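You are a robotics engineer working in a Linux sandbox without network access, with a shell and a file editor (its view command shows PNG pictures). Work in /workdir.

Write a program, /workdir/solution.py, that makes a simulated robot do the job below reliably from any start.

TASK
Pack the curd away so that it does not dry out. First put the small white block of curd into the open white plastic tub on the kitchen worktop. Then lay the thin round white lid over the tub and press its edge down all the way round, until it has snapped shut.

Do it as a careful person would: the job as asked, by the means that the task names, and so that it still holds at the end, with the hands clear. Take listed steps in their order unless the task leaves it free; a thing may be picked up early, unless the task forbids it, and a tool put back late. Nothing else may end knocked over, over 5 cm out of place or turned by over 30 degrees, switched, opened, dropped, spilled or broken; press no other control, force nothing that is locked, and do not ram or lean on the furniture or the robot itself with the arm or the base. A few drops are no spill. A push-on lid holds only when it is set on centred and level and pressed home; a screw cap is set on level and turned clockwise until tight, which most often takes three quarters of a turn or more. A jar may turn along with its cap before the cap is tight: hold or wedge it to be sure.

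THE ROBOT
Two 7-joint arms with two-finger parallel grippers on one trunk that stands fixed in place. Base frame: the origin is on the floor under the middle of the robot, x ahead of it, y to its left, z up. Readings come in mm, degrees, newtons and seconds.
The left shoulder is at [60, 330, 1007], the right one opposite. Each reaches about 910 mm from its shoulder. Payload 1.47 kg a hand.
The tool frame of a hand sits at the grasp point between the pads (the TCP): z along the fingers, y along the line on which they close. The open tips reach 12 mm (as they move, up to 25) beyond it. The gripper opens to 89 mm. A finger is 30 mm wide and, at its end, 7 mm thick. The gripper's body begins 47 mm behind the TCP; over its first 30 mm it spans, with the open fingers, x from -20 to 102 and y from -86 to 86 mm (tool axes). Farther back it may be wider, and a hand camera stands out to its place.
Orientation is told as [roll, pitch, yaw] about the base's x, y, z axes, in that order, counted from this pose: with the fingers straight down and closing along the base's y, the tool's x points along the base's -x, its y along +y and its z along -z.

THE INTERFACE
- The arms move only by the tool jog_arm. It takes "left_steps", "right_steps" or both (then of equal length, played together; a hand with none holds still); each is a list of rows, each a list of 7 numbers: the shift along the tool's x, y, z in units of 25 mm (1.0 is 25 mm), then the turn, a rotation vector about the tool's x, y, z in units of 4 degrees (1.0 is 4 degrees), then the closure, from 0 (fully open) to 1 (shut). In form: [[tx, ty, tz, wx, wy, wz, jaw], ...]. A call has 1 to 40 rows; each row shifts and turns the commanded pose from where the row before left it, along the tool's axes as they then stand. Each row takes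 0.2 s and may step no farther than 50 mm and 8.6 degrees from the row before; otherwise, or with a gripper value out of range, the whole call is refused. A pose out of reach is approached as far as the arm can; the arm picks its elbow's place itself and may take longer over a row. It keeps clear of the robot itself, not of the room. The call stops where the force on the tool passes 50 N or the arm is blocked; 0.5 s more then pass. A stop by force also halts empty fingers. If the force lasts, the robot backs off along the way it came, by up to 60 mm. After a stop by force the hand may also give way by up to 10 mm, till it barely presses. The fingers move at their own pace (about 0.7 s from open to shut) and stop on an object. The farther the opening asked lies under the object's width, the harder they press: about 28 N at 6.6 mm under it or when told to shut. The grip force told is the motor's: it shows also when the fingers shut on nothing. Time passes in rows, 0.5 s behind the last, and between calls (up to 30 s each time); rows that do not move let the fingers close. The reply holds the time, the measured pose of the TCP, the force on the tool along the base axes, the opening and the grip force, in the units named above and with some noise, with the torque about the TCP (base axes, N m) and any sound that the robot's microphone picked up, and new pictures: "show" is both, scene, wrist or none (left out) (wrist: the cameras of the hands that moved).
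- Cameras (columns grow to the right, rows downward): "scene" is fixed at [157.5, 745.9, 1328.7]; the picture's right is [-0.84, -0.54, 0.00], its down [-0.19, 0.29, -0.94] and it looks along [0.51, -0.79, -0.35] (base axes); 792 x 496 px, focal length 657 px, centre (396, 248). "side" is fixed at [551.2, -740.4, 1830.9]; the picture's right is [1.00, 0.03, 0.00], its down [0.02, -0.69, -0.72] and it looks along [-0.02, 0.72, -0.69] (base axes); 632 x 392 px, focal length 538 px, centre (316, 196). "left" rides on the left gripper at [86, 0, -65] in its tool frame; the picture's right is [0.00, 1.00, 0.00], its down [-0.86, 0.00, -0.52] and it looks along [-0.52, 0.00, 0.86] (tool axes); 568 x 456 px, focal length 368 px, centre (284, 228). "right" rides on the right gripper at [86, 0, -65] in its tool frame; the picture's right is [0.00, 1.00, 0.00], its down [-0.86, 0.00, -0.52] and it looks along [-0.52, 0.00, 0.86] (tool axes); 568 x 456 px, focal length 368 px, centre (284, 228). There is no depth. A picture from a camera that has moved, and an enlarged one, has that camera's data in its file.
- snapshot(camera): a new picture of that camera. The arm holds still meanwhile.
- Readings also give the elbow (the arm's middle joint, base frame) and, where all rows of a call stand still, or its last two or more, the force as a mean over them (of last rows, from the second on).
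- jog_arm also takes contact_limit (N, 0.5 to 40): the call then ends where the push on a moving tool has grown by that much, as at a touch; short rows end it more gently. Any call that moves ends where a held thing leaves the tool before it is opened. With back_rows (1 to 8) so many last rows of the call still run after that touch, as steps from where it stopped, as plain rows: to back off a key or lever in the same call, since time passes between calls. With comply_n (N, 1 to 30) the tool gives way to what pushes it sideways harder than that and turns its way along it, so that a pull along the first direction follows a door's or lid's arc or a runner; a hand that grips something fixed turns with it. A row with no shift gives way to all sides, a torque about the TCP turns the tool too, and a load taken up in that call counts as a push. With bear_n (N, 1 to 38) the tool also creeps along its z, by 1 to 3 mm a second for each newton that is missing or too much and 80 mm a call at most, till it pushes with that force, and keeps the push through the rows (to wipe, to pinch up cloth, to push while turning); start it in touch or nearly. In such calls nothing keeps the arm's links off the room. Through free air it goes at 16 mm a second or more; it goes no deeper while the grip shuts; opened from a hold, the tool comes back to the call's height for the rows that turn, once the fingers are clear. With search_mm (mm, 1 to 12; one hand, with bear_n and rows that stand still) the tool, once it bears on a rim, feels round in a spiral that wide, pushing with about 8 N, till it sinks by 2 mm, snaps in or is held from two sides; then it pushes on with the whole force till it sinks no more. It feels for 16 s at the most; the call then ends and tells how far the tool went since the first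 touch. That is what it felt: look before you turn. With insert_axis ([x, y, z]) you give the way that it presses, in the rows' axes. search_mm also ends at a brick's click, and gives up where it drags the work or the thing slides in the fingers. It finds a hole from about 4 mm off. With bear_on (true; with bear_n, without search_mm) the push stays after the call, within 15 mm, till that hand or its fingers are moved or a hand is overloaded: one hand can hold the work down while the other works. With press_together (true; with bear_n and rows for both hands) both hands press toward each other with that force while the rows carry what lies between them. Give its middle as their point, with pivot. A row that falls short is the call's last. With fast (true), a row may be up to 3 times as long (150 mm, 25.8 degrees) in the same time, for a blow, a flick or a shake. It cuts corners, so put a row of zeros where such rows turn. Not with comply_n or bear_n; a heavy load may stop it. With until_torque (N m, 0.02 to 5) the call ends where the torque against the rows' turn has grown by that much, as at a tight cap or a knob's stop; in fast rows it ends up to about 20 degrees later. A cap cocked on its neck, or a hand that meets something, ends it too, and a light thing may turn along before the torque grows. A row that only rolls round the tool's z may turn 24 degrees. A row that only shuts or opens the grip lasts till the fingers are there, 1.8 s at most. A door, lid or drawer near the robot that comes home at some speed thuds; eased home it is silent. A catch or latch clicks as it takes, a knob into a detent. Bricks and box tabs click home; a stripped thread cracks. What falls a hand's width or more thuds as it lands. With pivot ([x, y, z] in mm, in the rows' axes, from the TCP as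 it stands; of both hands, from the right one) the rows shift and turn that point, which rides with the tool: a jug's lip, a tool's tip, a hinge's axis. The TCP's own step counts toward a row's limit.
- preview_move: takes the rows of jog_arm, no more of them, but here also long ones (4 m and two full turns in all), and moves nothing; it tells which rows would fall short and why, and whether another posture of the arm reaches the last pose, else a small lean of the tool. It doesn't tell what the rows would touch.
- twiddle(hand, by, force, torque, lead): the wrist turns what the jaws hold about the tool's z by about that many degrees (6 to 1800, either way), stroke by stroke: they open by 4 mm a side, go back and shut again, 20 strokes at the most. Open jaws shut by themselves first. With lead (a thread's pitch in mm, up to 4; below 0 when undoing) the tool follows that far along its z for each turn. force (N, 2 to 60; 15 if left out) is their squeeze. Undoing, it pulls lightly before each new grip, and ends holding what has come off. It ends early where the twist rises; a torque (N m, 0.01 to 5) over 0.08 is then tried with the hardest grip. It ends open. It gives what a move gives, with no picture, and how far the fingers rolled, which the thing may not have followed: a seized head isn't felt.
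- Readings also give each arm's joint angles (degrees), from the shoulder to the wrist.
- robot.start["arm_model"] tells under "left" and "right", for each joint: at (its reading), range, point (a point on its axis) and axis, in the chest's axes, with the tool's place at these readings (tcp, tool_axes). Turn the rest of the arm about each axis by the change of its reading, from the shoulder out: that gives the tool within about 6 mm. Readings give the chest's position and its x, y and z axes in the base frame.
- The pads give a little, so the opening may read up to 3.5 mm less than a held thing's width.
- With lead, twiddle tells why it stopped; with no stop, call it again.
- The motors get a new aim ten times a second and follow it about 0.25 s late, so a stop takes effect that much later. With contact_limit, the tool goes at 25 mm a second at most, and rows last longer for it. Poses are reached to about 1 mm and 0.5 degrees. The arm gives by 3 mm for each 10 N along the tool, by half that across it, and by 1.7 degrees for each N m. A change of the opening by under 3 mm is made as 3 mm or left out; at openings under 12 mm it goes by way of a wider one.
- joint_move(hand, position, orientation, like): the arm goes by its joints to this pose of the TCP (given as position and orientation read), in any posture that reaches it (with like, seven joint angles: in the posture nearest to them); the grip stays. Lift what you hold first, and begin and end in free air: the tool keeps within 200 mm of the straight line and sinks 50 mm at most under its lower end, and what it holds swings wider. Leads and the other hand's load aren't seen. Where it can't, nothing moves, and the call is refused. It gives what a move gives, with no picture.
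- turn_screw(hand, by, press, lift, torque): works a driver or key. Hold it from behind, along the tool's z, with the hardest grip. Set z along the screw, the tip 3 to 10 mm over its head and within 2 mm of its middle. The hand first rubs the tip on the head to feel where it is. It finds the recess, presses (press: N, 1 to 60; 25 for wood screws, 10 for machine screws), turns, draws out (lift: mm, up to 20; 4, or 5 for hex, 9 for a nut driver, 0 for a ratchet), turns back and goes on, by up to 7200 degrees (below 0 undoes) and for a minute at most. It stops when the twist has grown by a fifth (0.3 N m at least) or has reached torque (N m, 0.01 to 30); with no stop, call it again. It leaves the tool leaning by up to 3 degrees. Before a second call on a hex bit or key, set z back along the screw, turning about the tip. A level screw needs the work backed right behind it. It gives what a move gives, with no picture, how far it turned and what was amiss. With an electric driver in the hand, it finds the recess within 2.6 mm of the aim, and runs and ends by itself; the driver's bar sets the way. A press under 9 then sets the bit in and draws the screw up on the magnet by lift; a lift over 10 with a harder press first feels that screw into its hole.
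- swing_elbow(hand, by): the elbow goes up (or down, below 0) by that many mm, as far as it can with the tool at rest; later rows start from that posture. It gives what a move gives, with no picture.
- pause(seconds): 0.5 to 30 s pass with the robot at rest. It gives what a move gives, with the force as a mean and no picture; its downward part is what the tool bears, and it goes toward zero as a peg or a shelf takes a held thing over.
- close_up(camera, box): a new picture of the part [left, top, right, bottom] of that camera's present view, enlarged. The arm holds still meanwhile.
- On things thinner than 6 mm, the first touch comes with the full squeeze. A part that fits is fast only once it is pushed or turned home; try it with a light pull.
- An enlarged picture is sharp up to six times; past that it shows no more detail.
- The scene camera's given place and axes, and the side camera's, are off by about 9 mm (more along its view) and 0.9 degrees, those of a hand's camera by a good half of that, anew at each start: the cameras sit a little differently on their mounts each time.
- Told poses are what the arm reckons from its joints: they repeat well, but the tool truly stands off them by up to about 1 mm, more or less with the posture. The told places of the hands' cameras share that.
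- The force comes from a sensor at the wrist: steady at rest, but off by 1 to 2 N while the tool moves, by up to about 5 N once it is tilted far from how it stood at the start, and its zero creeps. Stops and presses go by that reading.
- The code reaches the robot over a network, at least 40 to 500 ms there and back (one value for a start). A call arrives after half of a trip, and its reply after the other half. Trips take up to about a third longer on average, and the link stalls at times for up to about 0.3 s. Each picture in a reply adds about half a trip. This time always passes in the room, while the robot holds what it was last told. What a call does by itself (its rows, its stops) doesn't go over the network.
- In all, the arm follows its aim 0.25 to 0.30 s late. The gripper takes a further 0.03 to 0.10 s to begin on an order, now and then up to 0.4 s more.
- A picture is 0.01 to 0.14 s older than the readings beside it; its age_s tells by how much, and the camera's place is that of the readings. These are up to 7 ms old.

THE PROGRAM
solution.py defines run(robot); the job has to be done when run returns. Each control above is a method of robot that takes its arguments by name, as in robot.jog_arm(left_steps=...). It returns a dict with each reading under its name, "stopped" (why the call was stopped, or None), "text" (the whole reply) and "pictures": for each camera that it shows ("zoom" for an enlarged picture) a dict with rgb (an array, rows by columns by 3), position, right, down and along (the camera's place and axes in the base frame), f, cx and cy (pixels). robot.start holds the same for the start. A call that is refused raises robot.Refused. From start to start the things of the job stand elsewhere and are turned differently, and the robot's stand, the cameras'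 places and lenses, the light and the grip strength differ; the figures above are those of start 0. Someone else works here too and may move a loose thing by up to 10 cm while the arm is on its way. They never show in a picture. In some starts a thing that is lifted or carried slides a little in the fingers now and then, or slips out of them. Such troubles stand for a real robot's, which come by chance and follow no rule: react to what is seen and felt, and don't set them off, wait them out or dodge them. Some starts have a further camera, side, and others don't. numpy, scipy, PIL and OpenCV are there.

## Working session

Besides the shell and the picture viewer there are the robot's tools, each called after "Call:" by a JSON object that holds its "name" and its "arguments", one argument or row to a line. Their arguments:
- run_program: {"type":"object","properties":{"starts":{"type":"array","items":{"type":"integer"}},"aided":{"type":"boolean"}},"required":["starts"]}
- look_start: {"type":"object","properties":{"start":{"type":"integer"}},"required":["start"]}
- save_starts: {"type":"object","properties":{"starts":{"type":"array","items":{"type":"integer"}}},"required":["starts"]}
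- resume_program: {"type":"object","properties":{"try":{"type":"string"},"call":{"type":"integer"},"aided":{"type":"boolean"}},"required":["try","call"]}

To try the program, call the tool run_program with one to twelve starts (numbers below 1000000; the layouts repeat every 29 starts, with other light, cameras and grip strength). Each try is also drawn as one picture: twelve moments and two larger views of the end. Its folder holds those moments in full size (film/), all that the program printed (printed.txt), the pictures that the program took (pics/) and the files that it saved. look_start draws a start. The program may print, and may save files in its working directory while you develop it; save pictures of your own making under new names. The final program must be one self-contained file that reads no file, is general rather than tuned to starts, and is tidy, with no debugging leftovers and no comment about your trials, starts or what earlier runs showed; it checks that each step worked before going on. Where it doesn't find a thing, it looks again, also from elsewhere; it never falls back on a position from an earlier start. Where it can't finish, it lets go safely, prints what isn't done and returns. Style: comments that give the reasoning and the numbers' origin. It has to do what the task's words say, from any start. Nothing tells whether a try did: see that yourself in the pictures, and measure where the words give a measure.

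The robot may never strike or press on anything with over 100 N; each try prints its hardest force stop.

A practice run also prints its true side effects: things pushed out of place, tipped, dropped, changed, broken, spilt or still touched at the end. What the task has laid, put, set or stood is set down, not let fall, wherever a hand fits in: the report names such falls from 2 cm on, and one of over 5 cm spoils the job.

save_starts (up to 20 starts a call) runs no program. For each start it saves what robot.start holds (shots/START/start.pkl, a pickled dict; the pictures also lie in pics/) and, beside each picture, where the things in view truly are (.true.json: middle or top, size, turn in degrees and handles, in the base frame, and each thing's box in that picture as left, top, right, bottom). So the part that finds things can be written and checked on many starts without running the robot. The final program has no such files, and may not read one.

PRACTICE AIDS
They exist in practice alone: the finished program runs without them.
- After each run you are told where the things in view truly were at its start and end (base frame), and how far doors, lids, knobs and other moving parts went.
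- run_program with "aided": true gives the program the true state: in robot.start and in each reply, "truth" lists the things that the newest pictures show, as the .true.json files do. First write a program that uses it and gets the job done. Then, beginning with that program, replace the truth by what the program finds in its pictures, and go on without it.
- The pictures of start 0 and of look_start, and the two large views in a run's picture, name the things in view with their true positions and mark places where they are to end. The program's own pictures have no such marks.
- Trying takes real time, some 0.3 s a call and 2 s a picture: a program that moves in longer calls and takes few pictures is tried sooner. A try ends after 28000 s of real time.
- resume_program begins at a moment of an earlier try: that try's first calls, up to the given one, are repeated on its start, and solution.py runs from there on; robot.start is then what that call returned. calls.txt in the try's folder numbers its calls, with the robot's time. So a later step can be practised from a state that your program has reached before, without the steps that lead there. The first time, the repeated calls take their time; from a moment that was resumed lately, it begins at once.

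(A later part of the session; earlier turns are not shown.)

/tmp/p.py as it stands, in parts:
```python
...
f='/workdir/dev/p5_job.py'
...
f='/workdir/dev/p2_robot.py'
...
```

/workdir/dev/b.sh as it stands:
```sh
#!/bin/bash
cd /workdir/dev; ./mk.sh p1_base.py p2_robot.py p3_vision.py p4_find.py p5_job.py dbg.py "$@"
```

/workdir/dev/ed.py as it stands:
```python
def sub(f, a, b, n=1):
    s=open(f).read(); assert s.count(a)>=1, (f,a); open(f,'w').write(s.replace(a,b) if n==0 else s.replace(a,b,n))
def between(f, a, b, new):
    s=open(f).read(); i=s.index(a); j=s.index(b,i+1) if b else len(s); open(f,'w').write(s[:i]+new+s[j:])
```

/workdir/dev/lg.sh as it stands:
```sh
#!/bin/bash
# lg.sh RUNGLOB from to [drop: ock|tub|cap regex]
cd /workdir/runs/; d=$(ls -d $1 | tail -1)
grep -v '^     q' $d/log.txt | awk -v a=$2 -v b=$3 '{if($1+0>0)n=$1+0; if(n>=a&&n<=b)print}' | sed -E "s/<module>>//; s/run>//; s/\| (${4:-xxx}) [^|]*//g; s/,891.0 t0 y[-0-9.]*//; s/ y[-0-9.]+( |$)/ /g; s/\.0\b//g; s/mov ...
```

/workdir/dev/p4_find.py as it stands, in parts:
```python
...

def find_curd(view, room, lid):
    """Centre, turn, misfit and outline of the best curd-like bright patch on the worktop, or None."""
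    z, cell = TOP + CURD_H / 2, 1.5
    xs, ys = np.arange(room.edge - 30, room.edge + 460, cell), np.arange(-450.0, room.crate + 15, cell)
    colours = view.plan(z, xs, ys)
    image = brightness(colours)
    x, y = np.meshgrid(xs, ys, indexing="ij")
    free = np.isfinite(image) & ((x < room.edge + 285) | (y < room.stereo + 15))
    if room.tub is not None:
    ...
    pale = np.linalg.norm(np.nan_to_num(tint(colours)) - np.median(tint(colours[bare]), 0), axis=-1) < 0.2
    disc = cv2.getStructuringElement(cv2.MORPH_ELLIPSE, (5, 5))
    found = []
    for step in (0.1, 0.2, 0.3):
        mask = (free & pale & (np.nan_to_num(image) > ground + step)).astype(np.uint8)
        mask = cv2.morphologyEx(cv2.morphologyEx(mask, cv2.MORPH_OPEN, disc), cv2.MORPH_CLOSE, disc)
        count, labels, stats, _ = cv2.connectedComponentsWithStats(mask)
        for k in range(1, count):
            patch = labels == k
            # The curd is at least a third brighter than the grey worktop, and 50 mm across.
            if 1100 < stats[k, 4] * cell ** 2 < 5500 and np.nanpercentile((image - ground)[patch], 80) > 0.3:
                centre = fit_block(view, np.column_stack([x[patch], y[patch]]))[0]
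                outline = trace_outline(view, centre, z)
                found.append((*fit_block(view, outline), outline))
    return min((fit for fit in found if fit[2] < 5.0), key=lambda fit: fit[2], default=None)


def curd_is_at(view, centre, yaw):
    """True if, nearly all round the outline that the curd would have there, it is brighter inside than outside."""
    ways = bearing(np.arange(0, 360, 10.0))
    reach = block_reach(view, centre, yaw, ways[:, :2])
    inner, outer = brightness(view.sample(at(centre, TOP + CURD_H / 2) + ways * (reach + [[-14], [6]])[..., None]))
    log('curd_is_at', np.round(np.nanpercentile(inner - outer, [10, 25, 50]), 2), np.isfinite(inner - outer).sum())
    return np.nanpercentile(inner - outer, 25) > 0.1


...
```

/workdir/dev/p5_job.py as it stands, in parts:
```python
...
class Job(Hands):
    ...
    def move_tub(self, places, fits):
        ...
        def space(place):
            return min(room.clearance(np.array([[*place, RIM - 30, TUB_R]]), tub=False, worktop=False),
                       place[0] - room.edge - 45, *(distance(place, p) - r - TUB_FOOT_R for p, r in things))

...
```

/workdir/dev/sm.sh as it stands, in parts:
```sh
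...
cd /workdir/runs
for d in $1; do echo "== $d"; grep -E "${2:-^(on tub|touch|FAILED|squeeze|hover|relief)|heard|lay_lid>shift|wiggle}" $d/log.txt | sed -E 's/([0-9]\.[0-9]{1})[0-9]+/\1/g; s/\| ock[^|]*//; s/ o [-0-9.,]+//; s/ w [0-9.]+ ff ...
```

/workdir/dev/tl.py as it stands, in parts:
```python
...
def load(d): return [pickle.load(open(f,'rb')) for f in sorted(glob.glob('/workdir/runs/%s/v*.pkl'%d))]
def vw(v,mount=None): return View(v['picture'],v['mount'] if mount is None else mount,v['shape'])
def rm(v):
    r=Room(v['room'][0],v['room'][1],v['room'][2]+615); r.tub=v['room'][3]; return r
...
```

Call:
{"name": "run_program", "arguments": {
  "starts": [0,1,3,13,14,23],
  "aided": true
}}

```text
start 0: the program ran to its end; ended at 384 s after 182 calls; force stops 0; side effects: none; picture: runs/056_start0/film.png
truly, at the start (base frame, mm): curd block middle [677.0, 315.0, 850.0], turned -87.0 degrees; cream tub middle [632.0, 72.0, 891.0], turned -109.0 degrees
truly, at the end (base frame, mm): curd block middle [630.0, 66.0, 854.0], turned -92.0 degrees; cream tub middle [630.0, 68.0, 891.0], turned -109.0 degrees; honey jar lid middle [610.0, 595.0, 936.0], turned -120.0 degrees; honey jar middle [610.0, 595.0, 883.0], turned -120.0 degrees; stereo power knob middle [777.0, 470.0, 1020.0], turned to 0.0 degrees (shut 0.0, open 70.0); stereo volume knob middle [778.0, 375.0, 1020.0], turned to 0.0 degrees (shut 0.0, open 240.0); stereo tuning knob middle [777.0, 280.0, 1020.0], turned to 0.0 degrees (shut 0.0, open 270.0)
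truly, parts that move: far kitchen drawer slides from 0 (shut) to 343 (open) mm: 0 at the start, 0 to 0 on the way, 0 at the end; stereo tuning knob turns from 0 (shut) to 270 (open) degrees: 0 at the start, 0 to 0 on the way, 0 at the end; stereo volume knob turns from 0 (shut) to 240 (open) degrees: 0 at the start, 0 to 0 on the way, 0 at the end; far cassette flap turns from 0 (shut) to 38 (open) degrees: -0 at the start, -0 to -0 on the way, -0 at the end; stereo power knob turns from 0 (shut) to 70 (open) degrees: 0 at the start, 0 to 0 on the way, 0 at the end; near cassette flap turns from 0 (shut) to 38 (open) degrees: -0 at the start, -0 to -0 on the way, -0 at the end; middle kitchen drawer slides from 0 (shut) to 343 (open) mm: 0 at the start, 0 to 0 on the way, 0 at the end; near kitchen drawer slides from 0 (shut) to 343 (open) mm: 0 at the start, 0 to 0 on the way, 0 at the end
The curd is in the tub; the lid has snapped shut and is pressed down all the way round.

start 1: the program ran to its end; ended at 510 s after 232 calls; force stops 0; side effects: curd broken; picture: runs/056_start1/film.png
truly, at the start (base frame, mm): curd block middle [745.0, 194.0, 850.0], turned 2.0 degrees; cream tub middle [642.0, -3.0, 891.0], turned -147.0 degrees; honey jar lid middle [610.0, 507.0, 936.0], turned -120.0 degrees; honey jar middle [610.0, 507.0, 883.0], turned -120.0 degrees; low crate middle [635.0, 597.0, 915.0], turned -90.0 degrees
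truly, at the end (base frame, mm): curd block middle [638.0, -2.0, 854.0], turned -2.0 degrees; cream tub middle [633.0, -5.0, 891.0], turned -156.0 degrees; honey jar lid middle [610.0, 507.0, 936.0], turned -120.0 degrees; honey jar middle [610.0, 507.0, 883.0], turned -120.0 degrees; stereo power knob middle [777.0, 382.0, 1020.0], turned to 0.0 degrees (shut 0.0, open 70.0); low crate middle [635.0, 597.0, 915.0], turned -90.0 degrees; stereo volume knob middle [778.0, 287.0, 1020.0], turned to 0.0 degrees (shut 0.0, open 240.0)
truly, parts that move: far kitchen drawer slides from 0 (shut) to 343 (open) mm: 0 at the start, 0 to 0 on the way, 0 at the end; stereo tuning knob turns from 0 (shut) to 270 (open) degrees: 0 at the start, 0 to 0 on the way, 0 at the end; stereo volume knob turns from 0 (shut) to 240 (open) degrees: 0 at the start, 0 to 0 on the way, 0 at the end; stereo power knob turns from 0 (shut) to 70 (open) degrees: 0 at the start, 0 to 0 on the way, 0 at the end; far cassette flap turns from 0 (shut) to 38 (open) degrees: -0 at the start, -0 to -0 on the way, -0 at the end; near cassette flap turns from 0 (shut) to 38 (open) degrees: -0 at the start, -0 to -0 on the way, -0 at the end; middle kitchen drawer slides from 0 (shut) to 343 (open) mm: 0 at the start, 0 to 0 on the way, 0 at the end
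Trying again: what the left hand held slipped out.
The curd is in the tub; the lid has snapped shut and is pressed down all the way round.

start 3: the program ran to its end; ended at 384 s after 211 calls; force stops 0; side effects: none; picture: runs/056_start3/film.png
truly, at the start (base frame, mm): curd block middle [619.0, 267.0, 850.0], turned 180.0 degrees; cream tub middle [648.0, 125.0, 891.0], turned 33.0 degrees
truly, at the end (base frame, mm): curd block middle [657.0, 138.0, 854.0], turned 172.0 degrees; cream tub middle [654.0, 119.0, 891.0], turned 32.0 degrees; honey jar lid middle [660.0, 498.0, 936.0], turned -120.0 degrees; honey jar middle [660.0, 498.0, 883.0], turned -120.0 degrees; low crate middle [685.0, 588.0, 915.0], turned -90.0 degrees
truly, parts that move: far kitchen drawer slides from 0 (shut) to 343 (open) mm: 0 at the start, 0 to 0 on the way, 0 at the end; stereo tuning knob turns from 0 (shut) to 270 (open) degrees: 0 at the start, 0 to 0 on the way, 0 at the end; stereo volume knob turns from 0 (shut) to 240 (open) degrees: 0 at the start, 0 to 0 on the way, 0 at the end; stereo power knob turns from 0 (shut) to 70 (open) degrees: 0 at the start, 0 to 0 on the way, 0 at the end; far cassette flap turns from 0 (shut) to 38 (open) degrees: -0 at the start, -0 to -0 on the way, -0 at the end; near cassette flap turns from 0 (shut) to 38 (open) degrees: -0 at the start, -0 to -0 on the way, -0 at the end; middle kitchen drawer slides from 0 (shut) to 343 (open) mm: 0 at the start, 0 to 0 on the way, 0 at the end; near kitchen drawer slides from 0 (shut) to 343 (open) mm: 0 at the start, 0 to 0 on the way, 0 at the end
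Trying again: the curd is no longer where it was.
The curd is in the tub; the lid has snapped shut and is pressed down all the way round.

start 13: the program ran to its end; ended at 2591 s after 1205 calls; force stops 0; side effects: none; picture: runs/056_start13/film.png
truly, at the start (base frame, mm): curd block middle [557.0, 356.0, 850.0], turned 105.0 degrees; cheese tub top [656.0, 111.0, 834.0], turned 64.0 degrees; cream tub middle [656.0, 111.0, 891.0], turned 64.0 degrees
truly, at the end (base frame, mm): curd block middle [638.0, 112.0, 854.0], turned 87.0 degrees; cheese tub top [656.0, 111.0, 834.0], turned 64.0 degrees; cream tub middle [656.0, 111.0, 891.0], turned 64.0 degrees; honey jar lid middle [610.0, 547.0, 936.0], turned -120.0 degrees; honey jar middle [610.0, 547.0, 883.0], turned -120.0 degrees; stereo power knob middle [777.0, 422.0, 1020.0], turned to 0.0 degrees (shut 0.0, open 70.0); stereo volume knob middle [777.0, 327.0, 1020.0], turned to 0.0 degrees (shut 0.0, open 240.0); low crate middle [635.0, 637.0, 915.0], turned -90.0 degrees
truly, parts that move: far kitchen drawer slides from 0 (shut) to 343 (open) mm: 0 at the start, 0 to 0 on the way, 0 at the end; stereo tuning knob turns from 0 (shut) to 270 (open) degrees: 0 at the start, 0 to 0 on the way, 0 at the end; stereo volume knob turns from 0 (shut) to 240 (open) degrees: 0 at the start, 0 to 0 on the way, 0 at the end; far cassette flap turns from 0 (shut) to 38 (open) degrees: -0 at the start, -0 to -0 on the way, -0 at the end; stereo power knob turns from 0 (shut) to 70 (open) degrees: 0 at the start, 0 to 0 on the way, 0 at the end; near cassette flap turns from 0 (shut) to 38 (open) degrees: -0 at the start, -0 to -0 on the way, -0 at the end; middle kitchen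 drawer slides from 0 (shut) to 343 (open) mm: 0 at the start, 0 to 0 on the way, 0 at the end; near kitchen drawer slides from 0 (shut) to 343 (open) mm: 0 at the start, 0 to 0 on the way, 0 at the end
Trying again: the curd is not to be found.
Trying again: the curd is not to be found.
Trying again: the curd is no longer where it was.
Trying again: what the right hand held slipped out.
Trying again: the lid does not come to the worktop's edge.
Trying again: the lid does not come to the worktop's edge.
Trying again: the lid does not come to the worktop's edge.
Trying again: the lid does not come to the worktop's edge.
Trying again: the lid does not come to the worktop's edge.
Trying again: the lid does not come to the worktop's edge.
Trying again: the lid does not come to the worktop's edge.
Trying again: the lid does not come to the worktop's edge.
Trying again: the lid does not come to the worktop's edge.
Trying again: the lid does not come to the worktop's edge.
Trying again: the lid does not come to the worktop's edge.
Trying again: the lid does not come to the worktop's edge.
Trying again: the lid does not come to the worktop's edge.
Trying again: the lid does not come to the worktop's edge.
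Trying again: the lid does not come to the worktop's edge.
Trying again: the lid does not come to the worktop's edge.
Trying again: the lid does not come to the worktop's edge.
Not done: lay the lid on and press it shut. The last trouble: the lid does not come to the worktop's edge.

start 14: the program ran to its end; ended at 378 s after 162 calls; force stops 0; side effects: none; picture: runs/056_start14/film.png
truly, at the start (base frame, mm): curd block middle [628.0, 113.0, 850.0], turned -68.0 degrees; cream tub middle [626.0, -28.0, 891.0], turned -176.0 degrees; honey jar lid middle [610.0, 389.0, 936.0], turned -120.0 degrees; stereo tuning knob middle [777.0, 74.0, 1020.0], turned to 0.0 degrees (shut 0.0, open 270.0); stereo volume knob middle [777.0, 169.0, 1020.0], turned to 0.0 degrees (shut 0.0, open 240.0)
truly, at the end (base frame, mm): curd block middle [651.0, -40.0, 854.0], turned -69.0 degrees; cream tub middle [628.0, -30.0, 891.0], turned -176.0 degrees; honey jar lid middle [610.0, 389.0, 936.0], turned -120.0 degrees; honey jar middle [610.0, 389.0, 883.0], turned -120.0 degrees; low crate middle [635.0, 479.0, 915.0], turned -90.0 degrees
truly, parts that move: stereo tuning knob turns from 0 (shut) to 270 (open) degrees: 0 at the start, 0 to 0 on the way, 0 at the end; stereo volume knob turns from 0 (shut) to 240 (open) degrees: 0 at the start, 0 to 0 on the way, 0 at the end; far cassette flap turns from 0 (shut) to 38 (open) degrees: -0 at the start, -0 to -0 on the way, -0 at the end; far kitchen drawer slides from 0 (shut) to 343 (open) mm: 0 at the start, 0 to 0 on the way, 0 at the end; stereo power knob turns from 0 (shut) to 70 (open) degrees: 0 at the start, 0 to 0 on the way, 0 at the end; near cassette flap turns from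 0 (shut) to 38 (open) degrees: -0 at the start, -0 to -0 on the way, -0 at the end; middle kitchen drawer slides from 0 (shut) to 343 (open) mm: 0 at the start, 0 to 0 on the way, 0 at the end; near kitchen drawer slides from 0 (shut) to 343 (open) mm: 0 at the start, 0 to 0 on the way, 0 at the end
Trying again: what the left hand held slipped out.
The curd is in the tub; the lid has snapped shut and is pressed down all the way round.

start 23: the program ran to its end; ended at 500 s after 228 calls; force stops 0; side effects: none; picture: runs/056_start23/film.png
truly, at the start (base frame, mm): curd block middle [554.0, 315.0, 850.0], turned 37.0 degrees; cream tub middle [650.0, 158.0, 891.0], turned -163.0 degrees
truly, at the end (base frame, mm): curd block middle [638.0, 153.0, 854.0], turned 30.0 degrees; cream tub middle [645.0, 148.0, 891.0], turned -167.0 degrees; honey jar lid middle [610.0, 598.0, 936.0], turned -120.0 degrees; honey jar middle [610.0, 598.0, 883.0], turned -120.0 degrees; stereo power knob middle [777.0, 473.0, 1020.0], turned to 0.0 degrees (shut 0.0, open 70.0); stereo volume knob middle [778.0, 378.0, 1020.0], turned to 0.0 degrees (shut 0.0, open 240.0); stereo tuning knob middle [777.0, 283.0, 1020.0], turned to 0.0 degrees (shut 0.0, open 270.0)
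truly, parts that move: far kitchen drawer slides from 0 (shut) to 343 (open) mm: 0 at the start, 0 to 0 on the way, 0 at the end; stereo tuning knob turns from 0 (shut) to 270 (open) degrees: 0 at the start, 0 to 0 on the way, 0 at the end; stereo volume knob turns from 0 (shut) to 240 (open) degrees: 0 at the start, 0 to 0 on the way, 0 at the end; far cassette flap turns from 0 (shut) to 38 (open) degrees: -0 at the start, -0 to -0 on the way, -0 at the end; stereo power knob turns from 0 (shut) to 70 (open) degrees: 0 at the start, 0 to 0 on the way, 0 at the end; near cassette flap turns from 0 (shut) to 38 (open) degrees: -0 at the start, -0 to -0 on the way, -0 at the end; middle kitchen drawer slides from 0 (shut) to 343 (open) mm: 0 at the start, 0 to 0 on the way, 0 at the end; near kitchen drawer slides from 0 (shut) to 343 (open) mm: 0 at the start, 0 to 0 on the way, 0 at the end
The curd is in the tub; the lid has snapped shut and is pressed down all the way round.
```

```bash
cd /workdir/dev; PYTHONPATH=. python3 /tmp/ed1.py && grep -n "squeeze(\|np.zeros((0" p*.py; ./b.sh; grep -n "FAILED" ../runs/056_start13/log.txt | head -6; ./lg.sh 056_start13 18 30 'cap'
```

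```text
p1_base.py:51:NOTHING = np.zeros((0, 4))                         # the load of an empty hand
p2_robot.py:36:    def squeeze(self, hand):
p2_robot.py:43:            if self.width(hand) < 5 or self.state[hand + "_finger_force"] < 0.7 and self.squeeze(hand) < 0.7:
p5_job.py:264:            if self.squeeze(hand) > 1.6:
80:FAILED the curd is not to be found
123:FAILED the curd is not to be found
146:FAILED the curd is no longer where it was
237:FAILED what the right hand held slipped out
314:FAILED the lid does not come to the worktop's edge
388:FAILED the lid does not come to the worktop's edge
18 calibrate>look>picture l t32 p 620.5,161.5,1126.1 o -7.7,36.1,105.8 F -0.3,-0.3,-0.1 w 88.8 ff 0  | ock 557,356,850 t0 | tub 656,111
19 look>transfer>follow l t36 p 600,103.8,1126.4 o 7.4,36,-145.7 F -0.4,-0.3,-0.3 w 88.8 ff 0.1  | ock 557,356,850 t0 | tub 656,111 
20 calibrate>look>picture l t36 p 600,103.8,1126.4 o 7.4,36,-145.7 F -0.4,-0.3,-0.3 w 88.8 ff 0.1  | ock 557,356,850 t0 | tub 656,111 
21 look>transfer>follow l t39 p 559.8,151.5,1104.1 o -0.1,53.2,160.1 F 0,-0.3,0 w 88.8 ff 0  | ock 557,356,850 t0 | tub 656,111 
22 calibrate>look>picture l t39 p 559.8,151.5,1104.1 o -0.1,53.2,160.1 F 0,-0.3,0 w 88.8 ff 0  | ock 557,356,850 t0 | tub 656,111 
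23 look>transfer>follow l t41 p 620.3,128.8,1131.7 o -0.3,31.1,160 F -0.1,0,0.4 w 88.8 ff 0.1  | ock 557,356,850 t0 | tub 656,111 
24 locate>look>picture l t41 p 620.3,128.8,1131.7 o -0.3,31.1,160 F -0.1,0,0.4 w 88.8 ff 0.1  | ock 557,356,850 t0 | tub 656,111 
relief 0.00898670218884945 False [0. 0.]
25 look>transfer>follow l t43 p 624.5,327.3,1119.5 o -0.2,31.1,179.7 F 0.1,-0.3,-0.3 w 88.8 ff 0  | ock 557,356,850 t0 | tub 656,111
26 locate>look>picture l t43 p 624.5,327.3,1119.5 o -0.2,31.1,179.7 F 0.1,-0.3,-0.3 w 88.8 ff 0  | ock 557,356,850 t0 | tub 656,111
27 look>transfer>follow l t45 p 626.8,166.2,1120.4 o -0.2,31,163.8 F 0,-0.5,0.3 w 88.8 ff 0.1  | ock 557,356,850 t0 | tub 656,111
28 locate>look>picture l t45 p 626.8,166.2,1120.4 o -0.2,31,163.8 F 0,-0.5,0.3 w 88.8 ff 0.1  | ock 557,356,850 t0 | tub 656,111
29 look>transfer>follow l t47 p 630.8,4.6,1120.1 o -0.3,31.2,150.2 F -0.4,-0.7,0 w 88.8 ff 0.1  | ock 557,356,850 t0 | tub 656,111 
30 locate>look>picture l t47 p 630.8,4.6,1120.1 o -0.3,31.2,150.2 F -0.4,-0.7,0 w 88.8 ff 0.1  | ock 557,356,850 t0 | tub 656,111 
```

View /workdir/runs/056_start13/film.png

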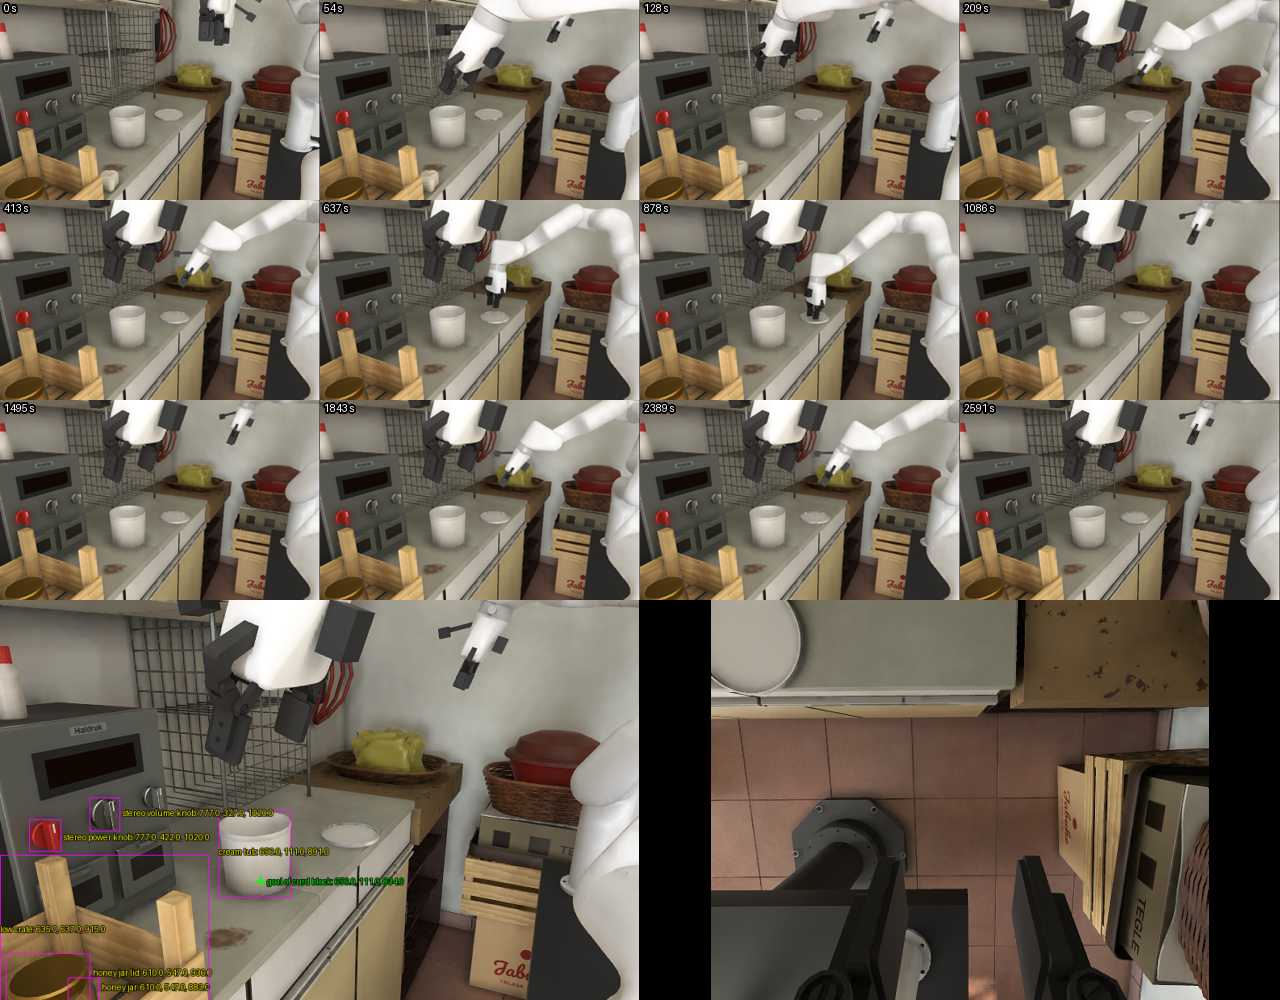

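```bash
cd /workdir/dev; sed -n '120,150p;196,250p' ../runs/056_start13/log.txt | grep -v '^     q' | sed -E 's/\| tub [^|]*//; s/\.0\b//g; s/ y[-0-9.]+( |$)/ /g' | cut -c1-190
```

```text
77 look>transfer>follow l t105 p 678.3,-253.5,1080 o -0.1,55,136.4 F -0.2,0,-0.3 w 88.8 ff 0.1  | ock 557,356,850 t0 | cap 630,-200,835 t0 
78 locate>look>picture l t105 p 678.3,-253.5,1080 o -0.1,55,136.4 F -0.2,0,-0.3 w 88.8 ff 0.1  | ock 557,356,850 t0 | cap 630,-200,835 t0 
FAILED the curd is not to be found
79 look>transfer>follow l t108 p 620.2,124.3,1132.2 o -0.2,31.3,159.8 F -0.2,-0.3,0.4 w 88.8 ff 0  | ock 557,356,850 t0 | cap 630,-200,835 t0 
80 locate>look>picture l t108 p 620.2,124.3,1132.2 o -0.2,31.3,159.8 F -0.2,-0.3,0.4 w 88.8 ff 0  | ock 557,356,850 t0 | cap 630,-200,835 t0 
relief 0.009156647138297558 False [0. 0.]
81 look>transfer>follow l t110 p 625.3,325.9,1120.2 o 0.2,31.5,179.6 F -0.2,-0.1,0.2 w 88.8 ff 0  | ock 557,356,850 t0 
82 locate>look>picture l t110 p 625.3,325.9,1120.2 o 0.2,31.5,179.6 F -0.2,-0.1,0.2 w 88.8 ff 0  | ock 557,356,850 t0 
83 look>transfer>follow l t112 p 627,165.4,1119.5 o -0.1,31.1,164 F 0,0.2,0.1 w 88.8 ff 0.1  | ock 557,356,850 t0 
84 locate>look>picture l t112 p 627,165.4,1119.5 o -0.1,31.1,164 F 0,0.2,0.1 w 88.8 ff 0.1  | ock 557,356,850 t0 
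85 look>transfer>follow l t114 p 511.2,259.1,1029.7 o -0.1,31.4,171.1 F -0.2,-0.3,0 w 88.8 ff 0.1  | ock 557,356,850 t0 
86 locate>look>picture l t114 p 511.2,259.1,1029.7 o -0.1,31.4,171.1 F -0.2,-0.3,0 w 88.8 ff 0.1  | ock 557,356,850 t0 
87 look>transfer>follow l t116 p 517.2,354.4,1029.8 o 0,31.3,-177 F -0.1,-0.2,0.2 w 88.8 ff 0  | ock 557,356,850 t0 
88 locate>look>picture l t116 p 517.2,354.4,1029.8 o 0,31.3,-177 F -0.1,-0.2,0.2 w 88.8 ff 0  | ock 557,356,850 t0 
89 pack_curd>take_curd>grip l t118 p 517.2,354.3,1029.7 o 0,31.3,-177 F -0.2,-0.2,0.2 w 82 ff 0.1  | ock 557,356,850 t0 
90 take_curd>transfer>follow l t121 p 557.8,357.2,932.7 o 0,0.2,107.9 F 0.2,-0.5,0.5 w 82 ff 0  | ock 557,356,850 t0 
91 take_curd>move>line l t122 p 556.5,356,911.7 o 0,-0.3,108 F -0.2,-0.1,-0.3 w 82 ff 0  | ock 619,330,850 t0 
92 pack_curd>take_curd>picture l t122 p 556.5,356,911.7 o 0,-0.3,108 F -0.2,-0.1,-0.3 w 82 ff 0  | ock 619,329,850 t0 
curd_is_at [-0.14 -0.01  0.09] 36
FAILED the curd is no longer where it was
93 back_off>shift>line l t124 p 556.5,355.6,982.4 o -0.1,-0.3,108 F -0.4,-0.7,0.3 w 82 ff 0.1  | ock 619,329,850 t0 
94 look>transfer>follow l t127 p 620.1,125.1,1132.2 o 0.1,31.2,160 F 0.2,-0.1,-0.2 w 82 ff 0  | ock 619,329,850 t0 | cap 630,-200,835 t0 
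95 locate>look>grip l t128 p 620.2,125,1132.1 o 0.1,31.2,159.9 F -0.4,-0.2,-0.1 w 88.8 ff 0  | ock 619,329,850 t0 | cap 630,-200,835 t0 
130 locate>look>picture r t185 p 585.8,-209.5,1019.4 o 0,31.2,-167.1 F -0.4,0.1,0.2 w 88.8 ff 0.1  | ock 638,112,854 t0 | cap 630,-200,835 t0 
131 close_tub>draw_lid_to_edge>grip r t187 p 586,-210.3,1019.4 o 0,31.3,-167.1 F -0.2,0.6,0.6 w 39.6 ff 0.1  | ock 638,112,854 t0 | cap 630,-200,835 t0 
132 draw_lid_to_edge>transfer>follow r t191 p 634.1,-190.6,915.6 o -0.1,-7.7,60 F 0,0.3,0.1 w 39.6 ff 0  | ock 638,112,854 t0 | cap 630,-200,835 t0 
133 touch_down>move>line r t192 p 634.3,-190,879.4 o 0.1,-8.4,60 F -0.1,0.6,0.4 w 39.6 ff 0  | ock 638,112,854 t0 | cap 630,-200,835 t0 
135 draw_lid_to_edge>touch_down>line r t198 p 634.6,-190.5,865.3 o 0.3,-8,60 F -0.3,0.3,0.8 w 39.6 ff 0 STOP | ock 638,112,854 t0 | cap 630,-200,835 t0 
136 draw_lid_to_edge>rub>line r t202 p 557.6,-189.4,864.8 o -0.4,-8.1,60.1 F 2,0.8,6.2 w 40 ff 0.8  | ock 638,112,854 t0 | cap 576,-205,835 t0 
137 draw_lid_to_edge>shift>line r t204 p 555.4,-189.4,916.5 o -0.1,-8,60.1 F -0.1,0.2,0.1 w 39.6 ff 0.2  | ock 638,112,854 t0 | cap 576,-205,835 t0 
138 look>transfer>follow r t207 p 589.1,-209.7,1019.2 o 0.1,31,-167.1 F -0.2,0.4,0.4 w 39.6 ff 0.2  | ock 638,112,854 t0 | cap 576,-205,835 t0 
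139 locate>look>grip r t209 p 589.3,-209.5,1019.6 o 0,31,-167.2 F -0.1,0.5,0.5 w 88.8 ff 0.1  | ock 638,112,854 t0 | cap 576,-205,835 t0 
140 locate>look>picture r t209 p 589.3,-209.5,1019.6 o 0,31,-167.2 F -0.1,0.5,0.5 w 88.8 ff 0.1  | ock 638,112,854 t0 | cap 576,-205,835 t0 
141 look>transfer>follow r t210 p 535,-215.3,1019.6 o 0.1,31.3,-166.5 F -0.2,0.4,0.3 w 88.8 ff 0.1  | ock 638,112,854 t0 | cap 576,-205,835 t0 
142 locate>look>picture r t210 p 535,-215.3,1019.6 o 0.1,31.3,-166.5 F -0.2,0.4,0.3 w 88.8 ff 0.1  | ock 638,112,854 t0 | cap 576,-205,835 t0 
143 close_tub>draw_lid_to_edge>grip r t213 p 534.7,-215.7,1019.5 o 0,31.2,-166.5 F -0.2,0.8,0.3 w 39.6 ff 0  | ock 638,112,854 t0 | cap 576,-205,835 t0 
144 draw_lid_to_edge>transfer>follow r t216 p 579.8,-196.1,915.4 o -0.2,-7.9,60 F -0.1,0.1,0.4 w 39.6 ff 0.1  | ock 638,112,854 t0 | cap 576,-205,835 t0 
145 touch_down>move>line r t218 p 580.4,-195.9,879.4 o 0.2,-8.1,60.1 F 0,0.1,0.1 w 39.6 ff 0  | ock 638,112,854 t0 | cap 576,-205,835 t0 
147 draw_lid_to_edge>touch_down>line r t223 p 581,-195.1,865.3 o 0.2,-8.1,60.1 F -0.2,0,0.7 w 39.6 ff 0 STOP | ock 638,112,854 t0 | cap 576,-205,835 t0 
148 draw_lid_to_edge>rub>line r t225 p 555.7,-195.1,865.1 o 0,-8.3,60.1 F 1.5,0.5,4.4 w 39.6 ff 0.1  | ock 638,112,854 t0 | cap 559,-207,835 t0 
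149 draw_lid_to_edge>shift>line r t227 p 554.5,-194.3,916.3 o -0.2,-8.1,59.9 F 0,0.4,0 w 39.6 ff 0.1  | ock 638,112,854 t0 | cap 559,-207,835 t0 
150 look>transfer>follow r t230 p 535.2,-215.1,1019.8 o 0.1,31.4,-166.6 F 0.1,0.3,0.6 w 39.6 ff 0.1  | ock 638,112,854 t0 | cap 559,-207,835 t0 
151 locate>look>grip r t233 p 535.5,-215.5,1019.6 o 0,31.4,-166.2 F 0,0.4,0.5 w 88.8 ff 0  | ock 638,112,854 t0 | cap 559,-207,835 t0 
152 locate>look>picture r t233 p 535.5,-215.5,1019.6 o 0,31.4,-166.2 F 0,0.4,0.5 w 88.8 ff 0  | ock 638,112,854 t0 | cap 559,-207,835 t0 
153 park>transfer>follow r t235 p 399.6,-450.2,1189.8 o -0.1,20,180 F 0.1,0.1,0 w 88.8 ff 0  | ock 638,112,854 t0 
154 look>transfer>follow l t237 p 620.9,124,1131.5 o -0.1,30.8,160 F 0,-0.4,-0.2 w 88.8 ff 0.1  | ock 638,112,854 t0 | cap 559,-207,835 t0 
155 locate>look>picture l t237 p 620.9,124,1131.5 o -0.1,30.8,160 F 0,-0.4,-0.2 w 88.8 ff 0.1  | ock 638,112,854 t0 | cap 559,-207,835 t0 
156 close_tub>pinch_lid>grip r t240 p 400.3,-449.9,1189.8 o -0.1,19.9,-180 F 0.2,0.2,0.2 w 35.2 ff 0  | ock 638,112,854 t0 | cap 559,-207,835 t0 
157 pinch_lid>transfer>follow r t243 p 422.7,-184.2,834.9 o 90.2,0,-100 F -0.6,0.5,0.3 w 35.2 ff 0  | ock 638,112,854 t0 | cap 559,-207,835 t0 
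158 close_tub>pinch_lid>line r t246 p 473.5,-193.2,834.8 o 89.9,0,-100 F -0.4,0,0.4 w 35.2 ff 0.2  | ock 638,112,854 t0 | cap 559,-207,835 t0 
159 pinch_lid>move>line r t247 p 472.9,-192,834.8 o 89.9,0,-100 F -0.3,0.5,0.4 w 35.2 ff 0  | ock 638,112,854 t0 | cap 559,-207,835 t0 
160 close_tub>pinch_lid>grip r t249 p 472.9,-192.1,834.8 o 89.8,0,-100 F -0.4,0.5,0.5 w 9.6 ff 27.8  | ock 638,112,854 t0 | cap 559,-207,835 t0 
161 pinch_lid>move>line r t251 p 472.7,-193,860 o 89.9,0,-100 F -0.3,0.3,0.2 w 9.6 ff 27.8  | ock 638,112,854 t0 | cap 559,-208,860 t0 
162 pinch_lid>move>line r t254 p 531.7,-203.7,992.5 o 89.9,0,-100 F -0.3,0.4,0.4 w 9.6 ff 27.5  | ock 638,112,854 t0 | cap 618,-218,991 t2 
163 lay_lid>move>line r t256 p 546.3,-99,992.5 o 89.9,0,-100.2 F 0.3,0,0.5 w 0 ff 21 STOP | ock 638,112,854 t0 | cap 591,-181,850 t171 
   >> ['stopped in row 8 (right hand): the held thing left the tool; the commanded pose is now the measured one']
FAILED what the right hand held slipped out
165 back_off>shift>line r t260 p 476.9,-86.3,992.8 o 89.9,0,-100 F -0.3,0.5,0.3 w 0 ff 20.5  | ock 638,112,854 t0 | cap 591,-181,835 t180 
166 park>transfer>follow r t263 p 399.7,-449.8,1190.6 o 0,20,179.7 F 0.2,0.3,0.1 w 0 ff 20.1  | ock 638,112,854 t0 | cap 591,-181,835 t180 
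167 look>transfer>follow l t264 p 620.1,125.3,1132 o 0,31.1,160.1 F 0.2,-0.7,-0.1 w 88.8 ff 0.1  | ock 638,112,854 t0 | cap 591,-181,835 t180 
168 lid_on_tub>look>picture l t264 p 620.1,125.3,1132 o 0,31.1,160.1 F 0.2,-0.7,-0.1 w 88.8 ff 0.1  | ock 638,112,854 t0 | cap 591,-181,835 t180 
on tub [-0.29776494 -0.09934443] 1 0.9304508358639407 False
astray [0. 0.] [0. 0.]
169 look>transfer>follow l t265 p 620.1,125.3,1132 o 0,31.1,160.1 F 0.3,-0.7,-0.1 w 88.8 ff 0  | ock 638,112,854 t0 | cap 591,-181,835 t180 
170 locate>look>picture l t265 p 620.1,125.3,1132 o 0,31.1,160.1 F 0.3,-0.7,-0.1 w 88.8 ff 0  | ock 638,112,854 t0 | cap 591,-181,835 t180 
171 park>transfer>follow l t268 p 399.4,450.4,1189.8 o -0.1,20.1,179.8 F 0.1,-0.2,0.1 w 88.8 ff 0  | ock 638,112,854 t0 
```

```bash
cd /workdir/dev; cat tl.py; ls ../runs/056_start13/pics | head -30; ls ../runs/056_start13/ | head -30
```

```text
import pickle,glob,sys,time
src=''.join(open('/workdir/dev/'+f).read() for f in ('p1_base.py','p2_robot.py','p3_vision.py','p4_find.py','p5_job.py'))
exec(src)
def load(d): return [pickle.load(open(f,'rb')) for f in sorted(glob.glob('/workdir/runs/%s/v*.pkl'%d))]
def vw(v,mount=None): return View(v['picture'],v['mount'] if mount is None else mount,v['shape'])
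def rm(v):
    r=Room(v['room'][0],v['room'][1],v['room'][2]+615); r.tub=v['room'][3]; return r
np.set_printoptions(precision=2,suppress=True,linewidth=200)
class Fake:
    Refused=KeyError
    def __init__(s,n): s.start=pickle.load(open('/workdir/shots/%d/start.pkl'%n,'rb'))
000_left.json
000_left.png
000_right.json
000_right.png
000_scene.json
000_scene.png
000_side.json
000_side.png
002_right.json
002_right.png
005_left.json
005_left.png
008_right.json
008_right.png
011_right.json
011_right.png
013_right.json
013_right.png
016_right.json
016_right.png
020_left.json
020_left.png
022_left.json
022_left.png
025_left.json
025_left.png
027_left.json
027_left.png
030_left.json
030_left.png
calls.txt
film
film.png
log.txt
pics
printed.txt
solution.py
v002.pkl
v004.pkl
v007.pkl
v009.pkl
v011.pkl
v013.pkl
v016.pkl
v018.pkl
v020.pkl
v022.pkl
v024.pkl
v026.pkl
v028.pkl
v030.pkl
v032.pkl
v034.pkl
v037.pkl
v039.pkl
v041.pkl
v043.pkl
v045.pkl
v047.pkl
v049.pkl
```

```bash
cd /workdir/runs; for d in 0[2-5]*_start*; do [ -f $d/log.txt ] && grep -v '^     q' $d/log.txt | grep -B3 -E "FAILED.*(slip|not between)" | grep -E "STOP" | sed -E "s/^/$d /; s/ o [-0-9.,]+//; s/ F [-0-9.,]+//; s/\.0\b//g; s/ y[-0-9.]+( |$)/ /g" | cut -c1-200; done; echo; for d in 043_* 044_* 056_* 03[0-9]_*; do grep -c "slipped" $d/printed.txt | sed "s/^/$d /"; done | tr '\n' ' '
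```

```text
027_start0 38 take_curd>move>line l t68 p 677.6,313.9,937.3 w 46.7 ff 0 STOP | ock 671,312,850 t0 | tub 632,72,891 t0 | cap 630,-100,835 t0 
031_start0 51 pack_curd>lower_curd>transfer l t93 p 633.5,84.8,1022.3 w 44.1 ff 0.1 STOP | ock 658,115,850 t0 | tub 625,26,891 t0 | cap 630,-105,835 t0 
031_start1 58 pack_curd>lower_curd>transfer l t109 p 643.7,0.5,1023.8 w 42.1 ff 0.1 STOP | ock 656,52,850 t0 | tub 619,-35,891 t0 | cap 630,-200,835 t0 
043_start20 45 pack_curd>lower_curd>transfer l t72 p 712.3,296,1026.1 w 44 ff 0.1 STOP | ock 707,421,849 t176 | tub 821,145,891 t0 | cap 680,-100,835 t0 
044_start0 43 take_curd>move>line l t77 p 678.3,313.7,1021 w 39.1 ff 0.1 STOP | ock 631,297,850 t0 | tub 632,72,891 t0 
044_start1 44 take_curd>move>line l t86 p 710.8,192.4,956.6 w 36.1 ff 0 STOP | ock 713,191,850 t0 | tub 642,-3,891 t0 | cap 630,-200,835 t0 
044_start2 50 take_curd>move>line l t75 p 594.4,332.2,961.5 w 42.8 ff 0 STOP | ock 601,337,850 t0 | tub 638,61,891 t0 
056_start1 39 take_curd>move>line l t79 p 711,192.9,965.3 w 42.1 ff 0.2 STOP | ock 713,194,850 t0 | tub 642,-3,891 t0 | cap 630,-200,835 t0 
056_start13 163 lay_lid>move>line r t256 p 546.3,-99,992.5 w 0 ff 21 STOP | ock 638,112,854 t0 | tub 656,111,891 t0 | cap 591,-181,850 t171 
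056_start14 44 pack_curd>lower_curd>line l t91 p 624.1,-26.3,923.4 w 41.7 ff 0.1 STOP | ock 652,-39,854 t0 | tub 628,-29,891 t0 | cap 630,-200,835 t0 

043_start10 0 043_start15 0 043_start20 1 043_start24 0 044_start0 1 044_start1 1 044_start10 0 044_start15 0 044_start2 1 044_start20 0 056_start0 0 056_start1 1 056_start13 1 056_start14 1 056_start23 0 056_start3 0 030_start0 0 030_start1 0 030_start5 0 030_start9 0 031_start0 1 031_start1 1 031_start5 0 031_start9 0 032_start9 0 033_start15 0 033_start18 0 033_start28 0 034_start15 0 035_start15 0 036_start15 0 037_start15 0 038_start15 0 039_start15 0 
```

```bash
cd /workdir/dev; cat > t29.py <<'E'
from tl import *
import pickle
ims=[]
for n in (4,26,82,84,86,88):
    v=pickle.load(open('/workdir/runs/056_start13/v%03d.pkl'%n,'rb'))
    r=rm(v); f=find_curd(vw(v),r,v['lid'])
    print(n,v['room'],None if f is None else f[:3])
    ims.append(v['picture']['rgb'])
im=np.vstack([np.hstack(ims[:3]),np.hstack(ims[3:])])
cv2.imwrite('/tmp/a.png',im[...,::-1])
E
python3 t29.py
```

```text
4 (500.0, 200.0, -415.0, None) None
26 (525.25, 430.0, -514.0, array([657.86, 111.95])) None
82 (525.25, 430.0, -514.0, array([657.71, 111.67])) None
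84 (525.25, 430.0, -514.0, array([657.71, 111.67])) (array([550.49, 254.01]), 3.0, 4.932152596843311)
86 (525.25, 430.0, -514.0, array([657.71, 111.67])) (array([556.8 , 356.46]), 15.0, 2.151696296095923)
88 (525.25, 430.0, -514.0, array([657.71, 111.67])) (array([557.3 , 356.59]), 18.0, 1.5090018901679243)
```

View /tmp/a.png

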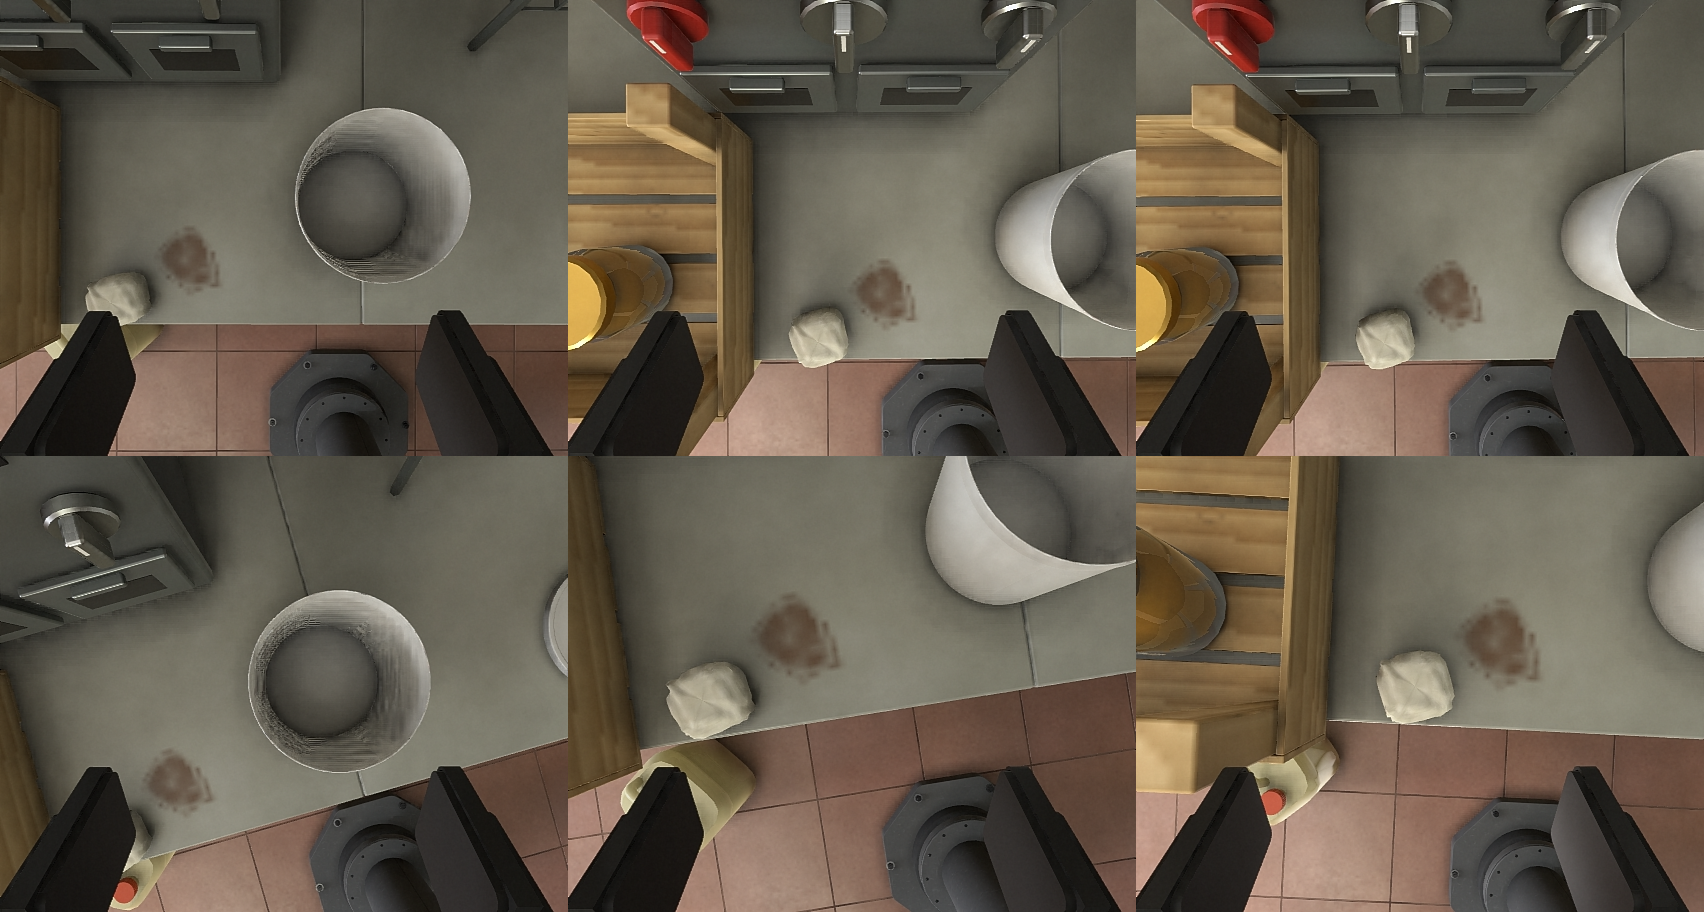

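```bash
cd /workdir/dev; cat > t30.py <<'E'
from tl import *
import pickle,inspect
s=open('p3_vision.py').read()
i=s.index('def find_curd'); j=s.index('def curd_is_at')
f=s[i:j].replace("            patch = labels == k\n","            patch = labels == k\n            if stats[k,4]>200: print(step,'area',stats[k,4]*cell**2,'at',x[patch].mean().round(),y[patch].mean().round(),'br %.2f'%np.nanpercentile((image - ground)[patch], 80))\n").replace("    return min(","    print([(f[0],f[1],round(f[2],1)) for f in found]); DBG.update(locals())\n    return min(")
DBG={}
exec(f)
for n in (26,84):
    v=pickle.load(open('/workdir/runs/056_start13/v%03d.pkl'%n,'rb'))
    print(n); find_curd(vw(v),rm(v),v['lid'])
    if n==26:
        im=np.nan_to_num(DBG['colours']).clip(0,255).astype(np.uint8); im=cv2.resize(im,None,fx=4,fy=4)
        for fit in DBG['found']:
            o=(fit[3]-[DBG['xs'][0],DBG['ys'][0]])/1.5*4+2
            cv2.polylines(im,[o[:,::-1].round().astype(np.int32)],True,(255,0,0),1)
        m=cv2.resize(DBG['pale'].astype(np.uint8)*255,None,fx=4,fy=4)
        cv2.imwrite('/tmp/a.png',np.hstack([im[:400,-600:,::-1],np.dstack([m]*3)[:400,-600:]]))
E
python3 t30.py
```

```text
Traceback (most recent call last):
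  File "/workdir/dev/t30.py", line 4, in <module>
    i=s.index('def find_curd'); j=s.index('def curd_is_at')
ValueError: substring not found
```

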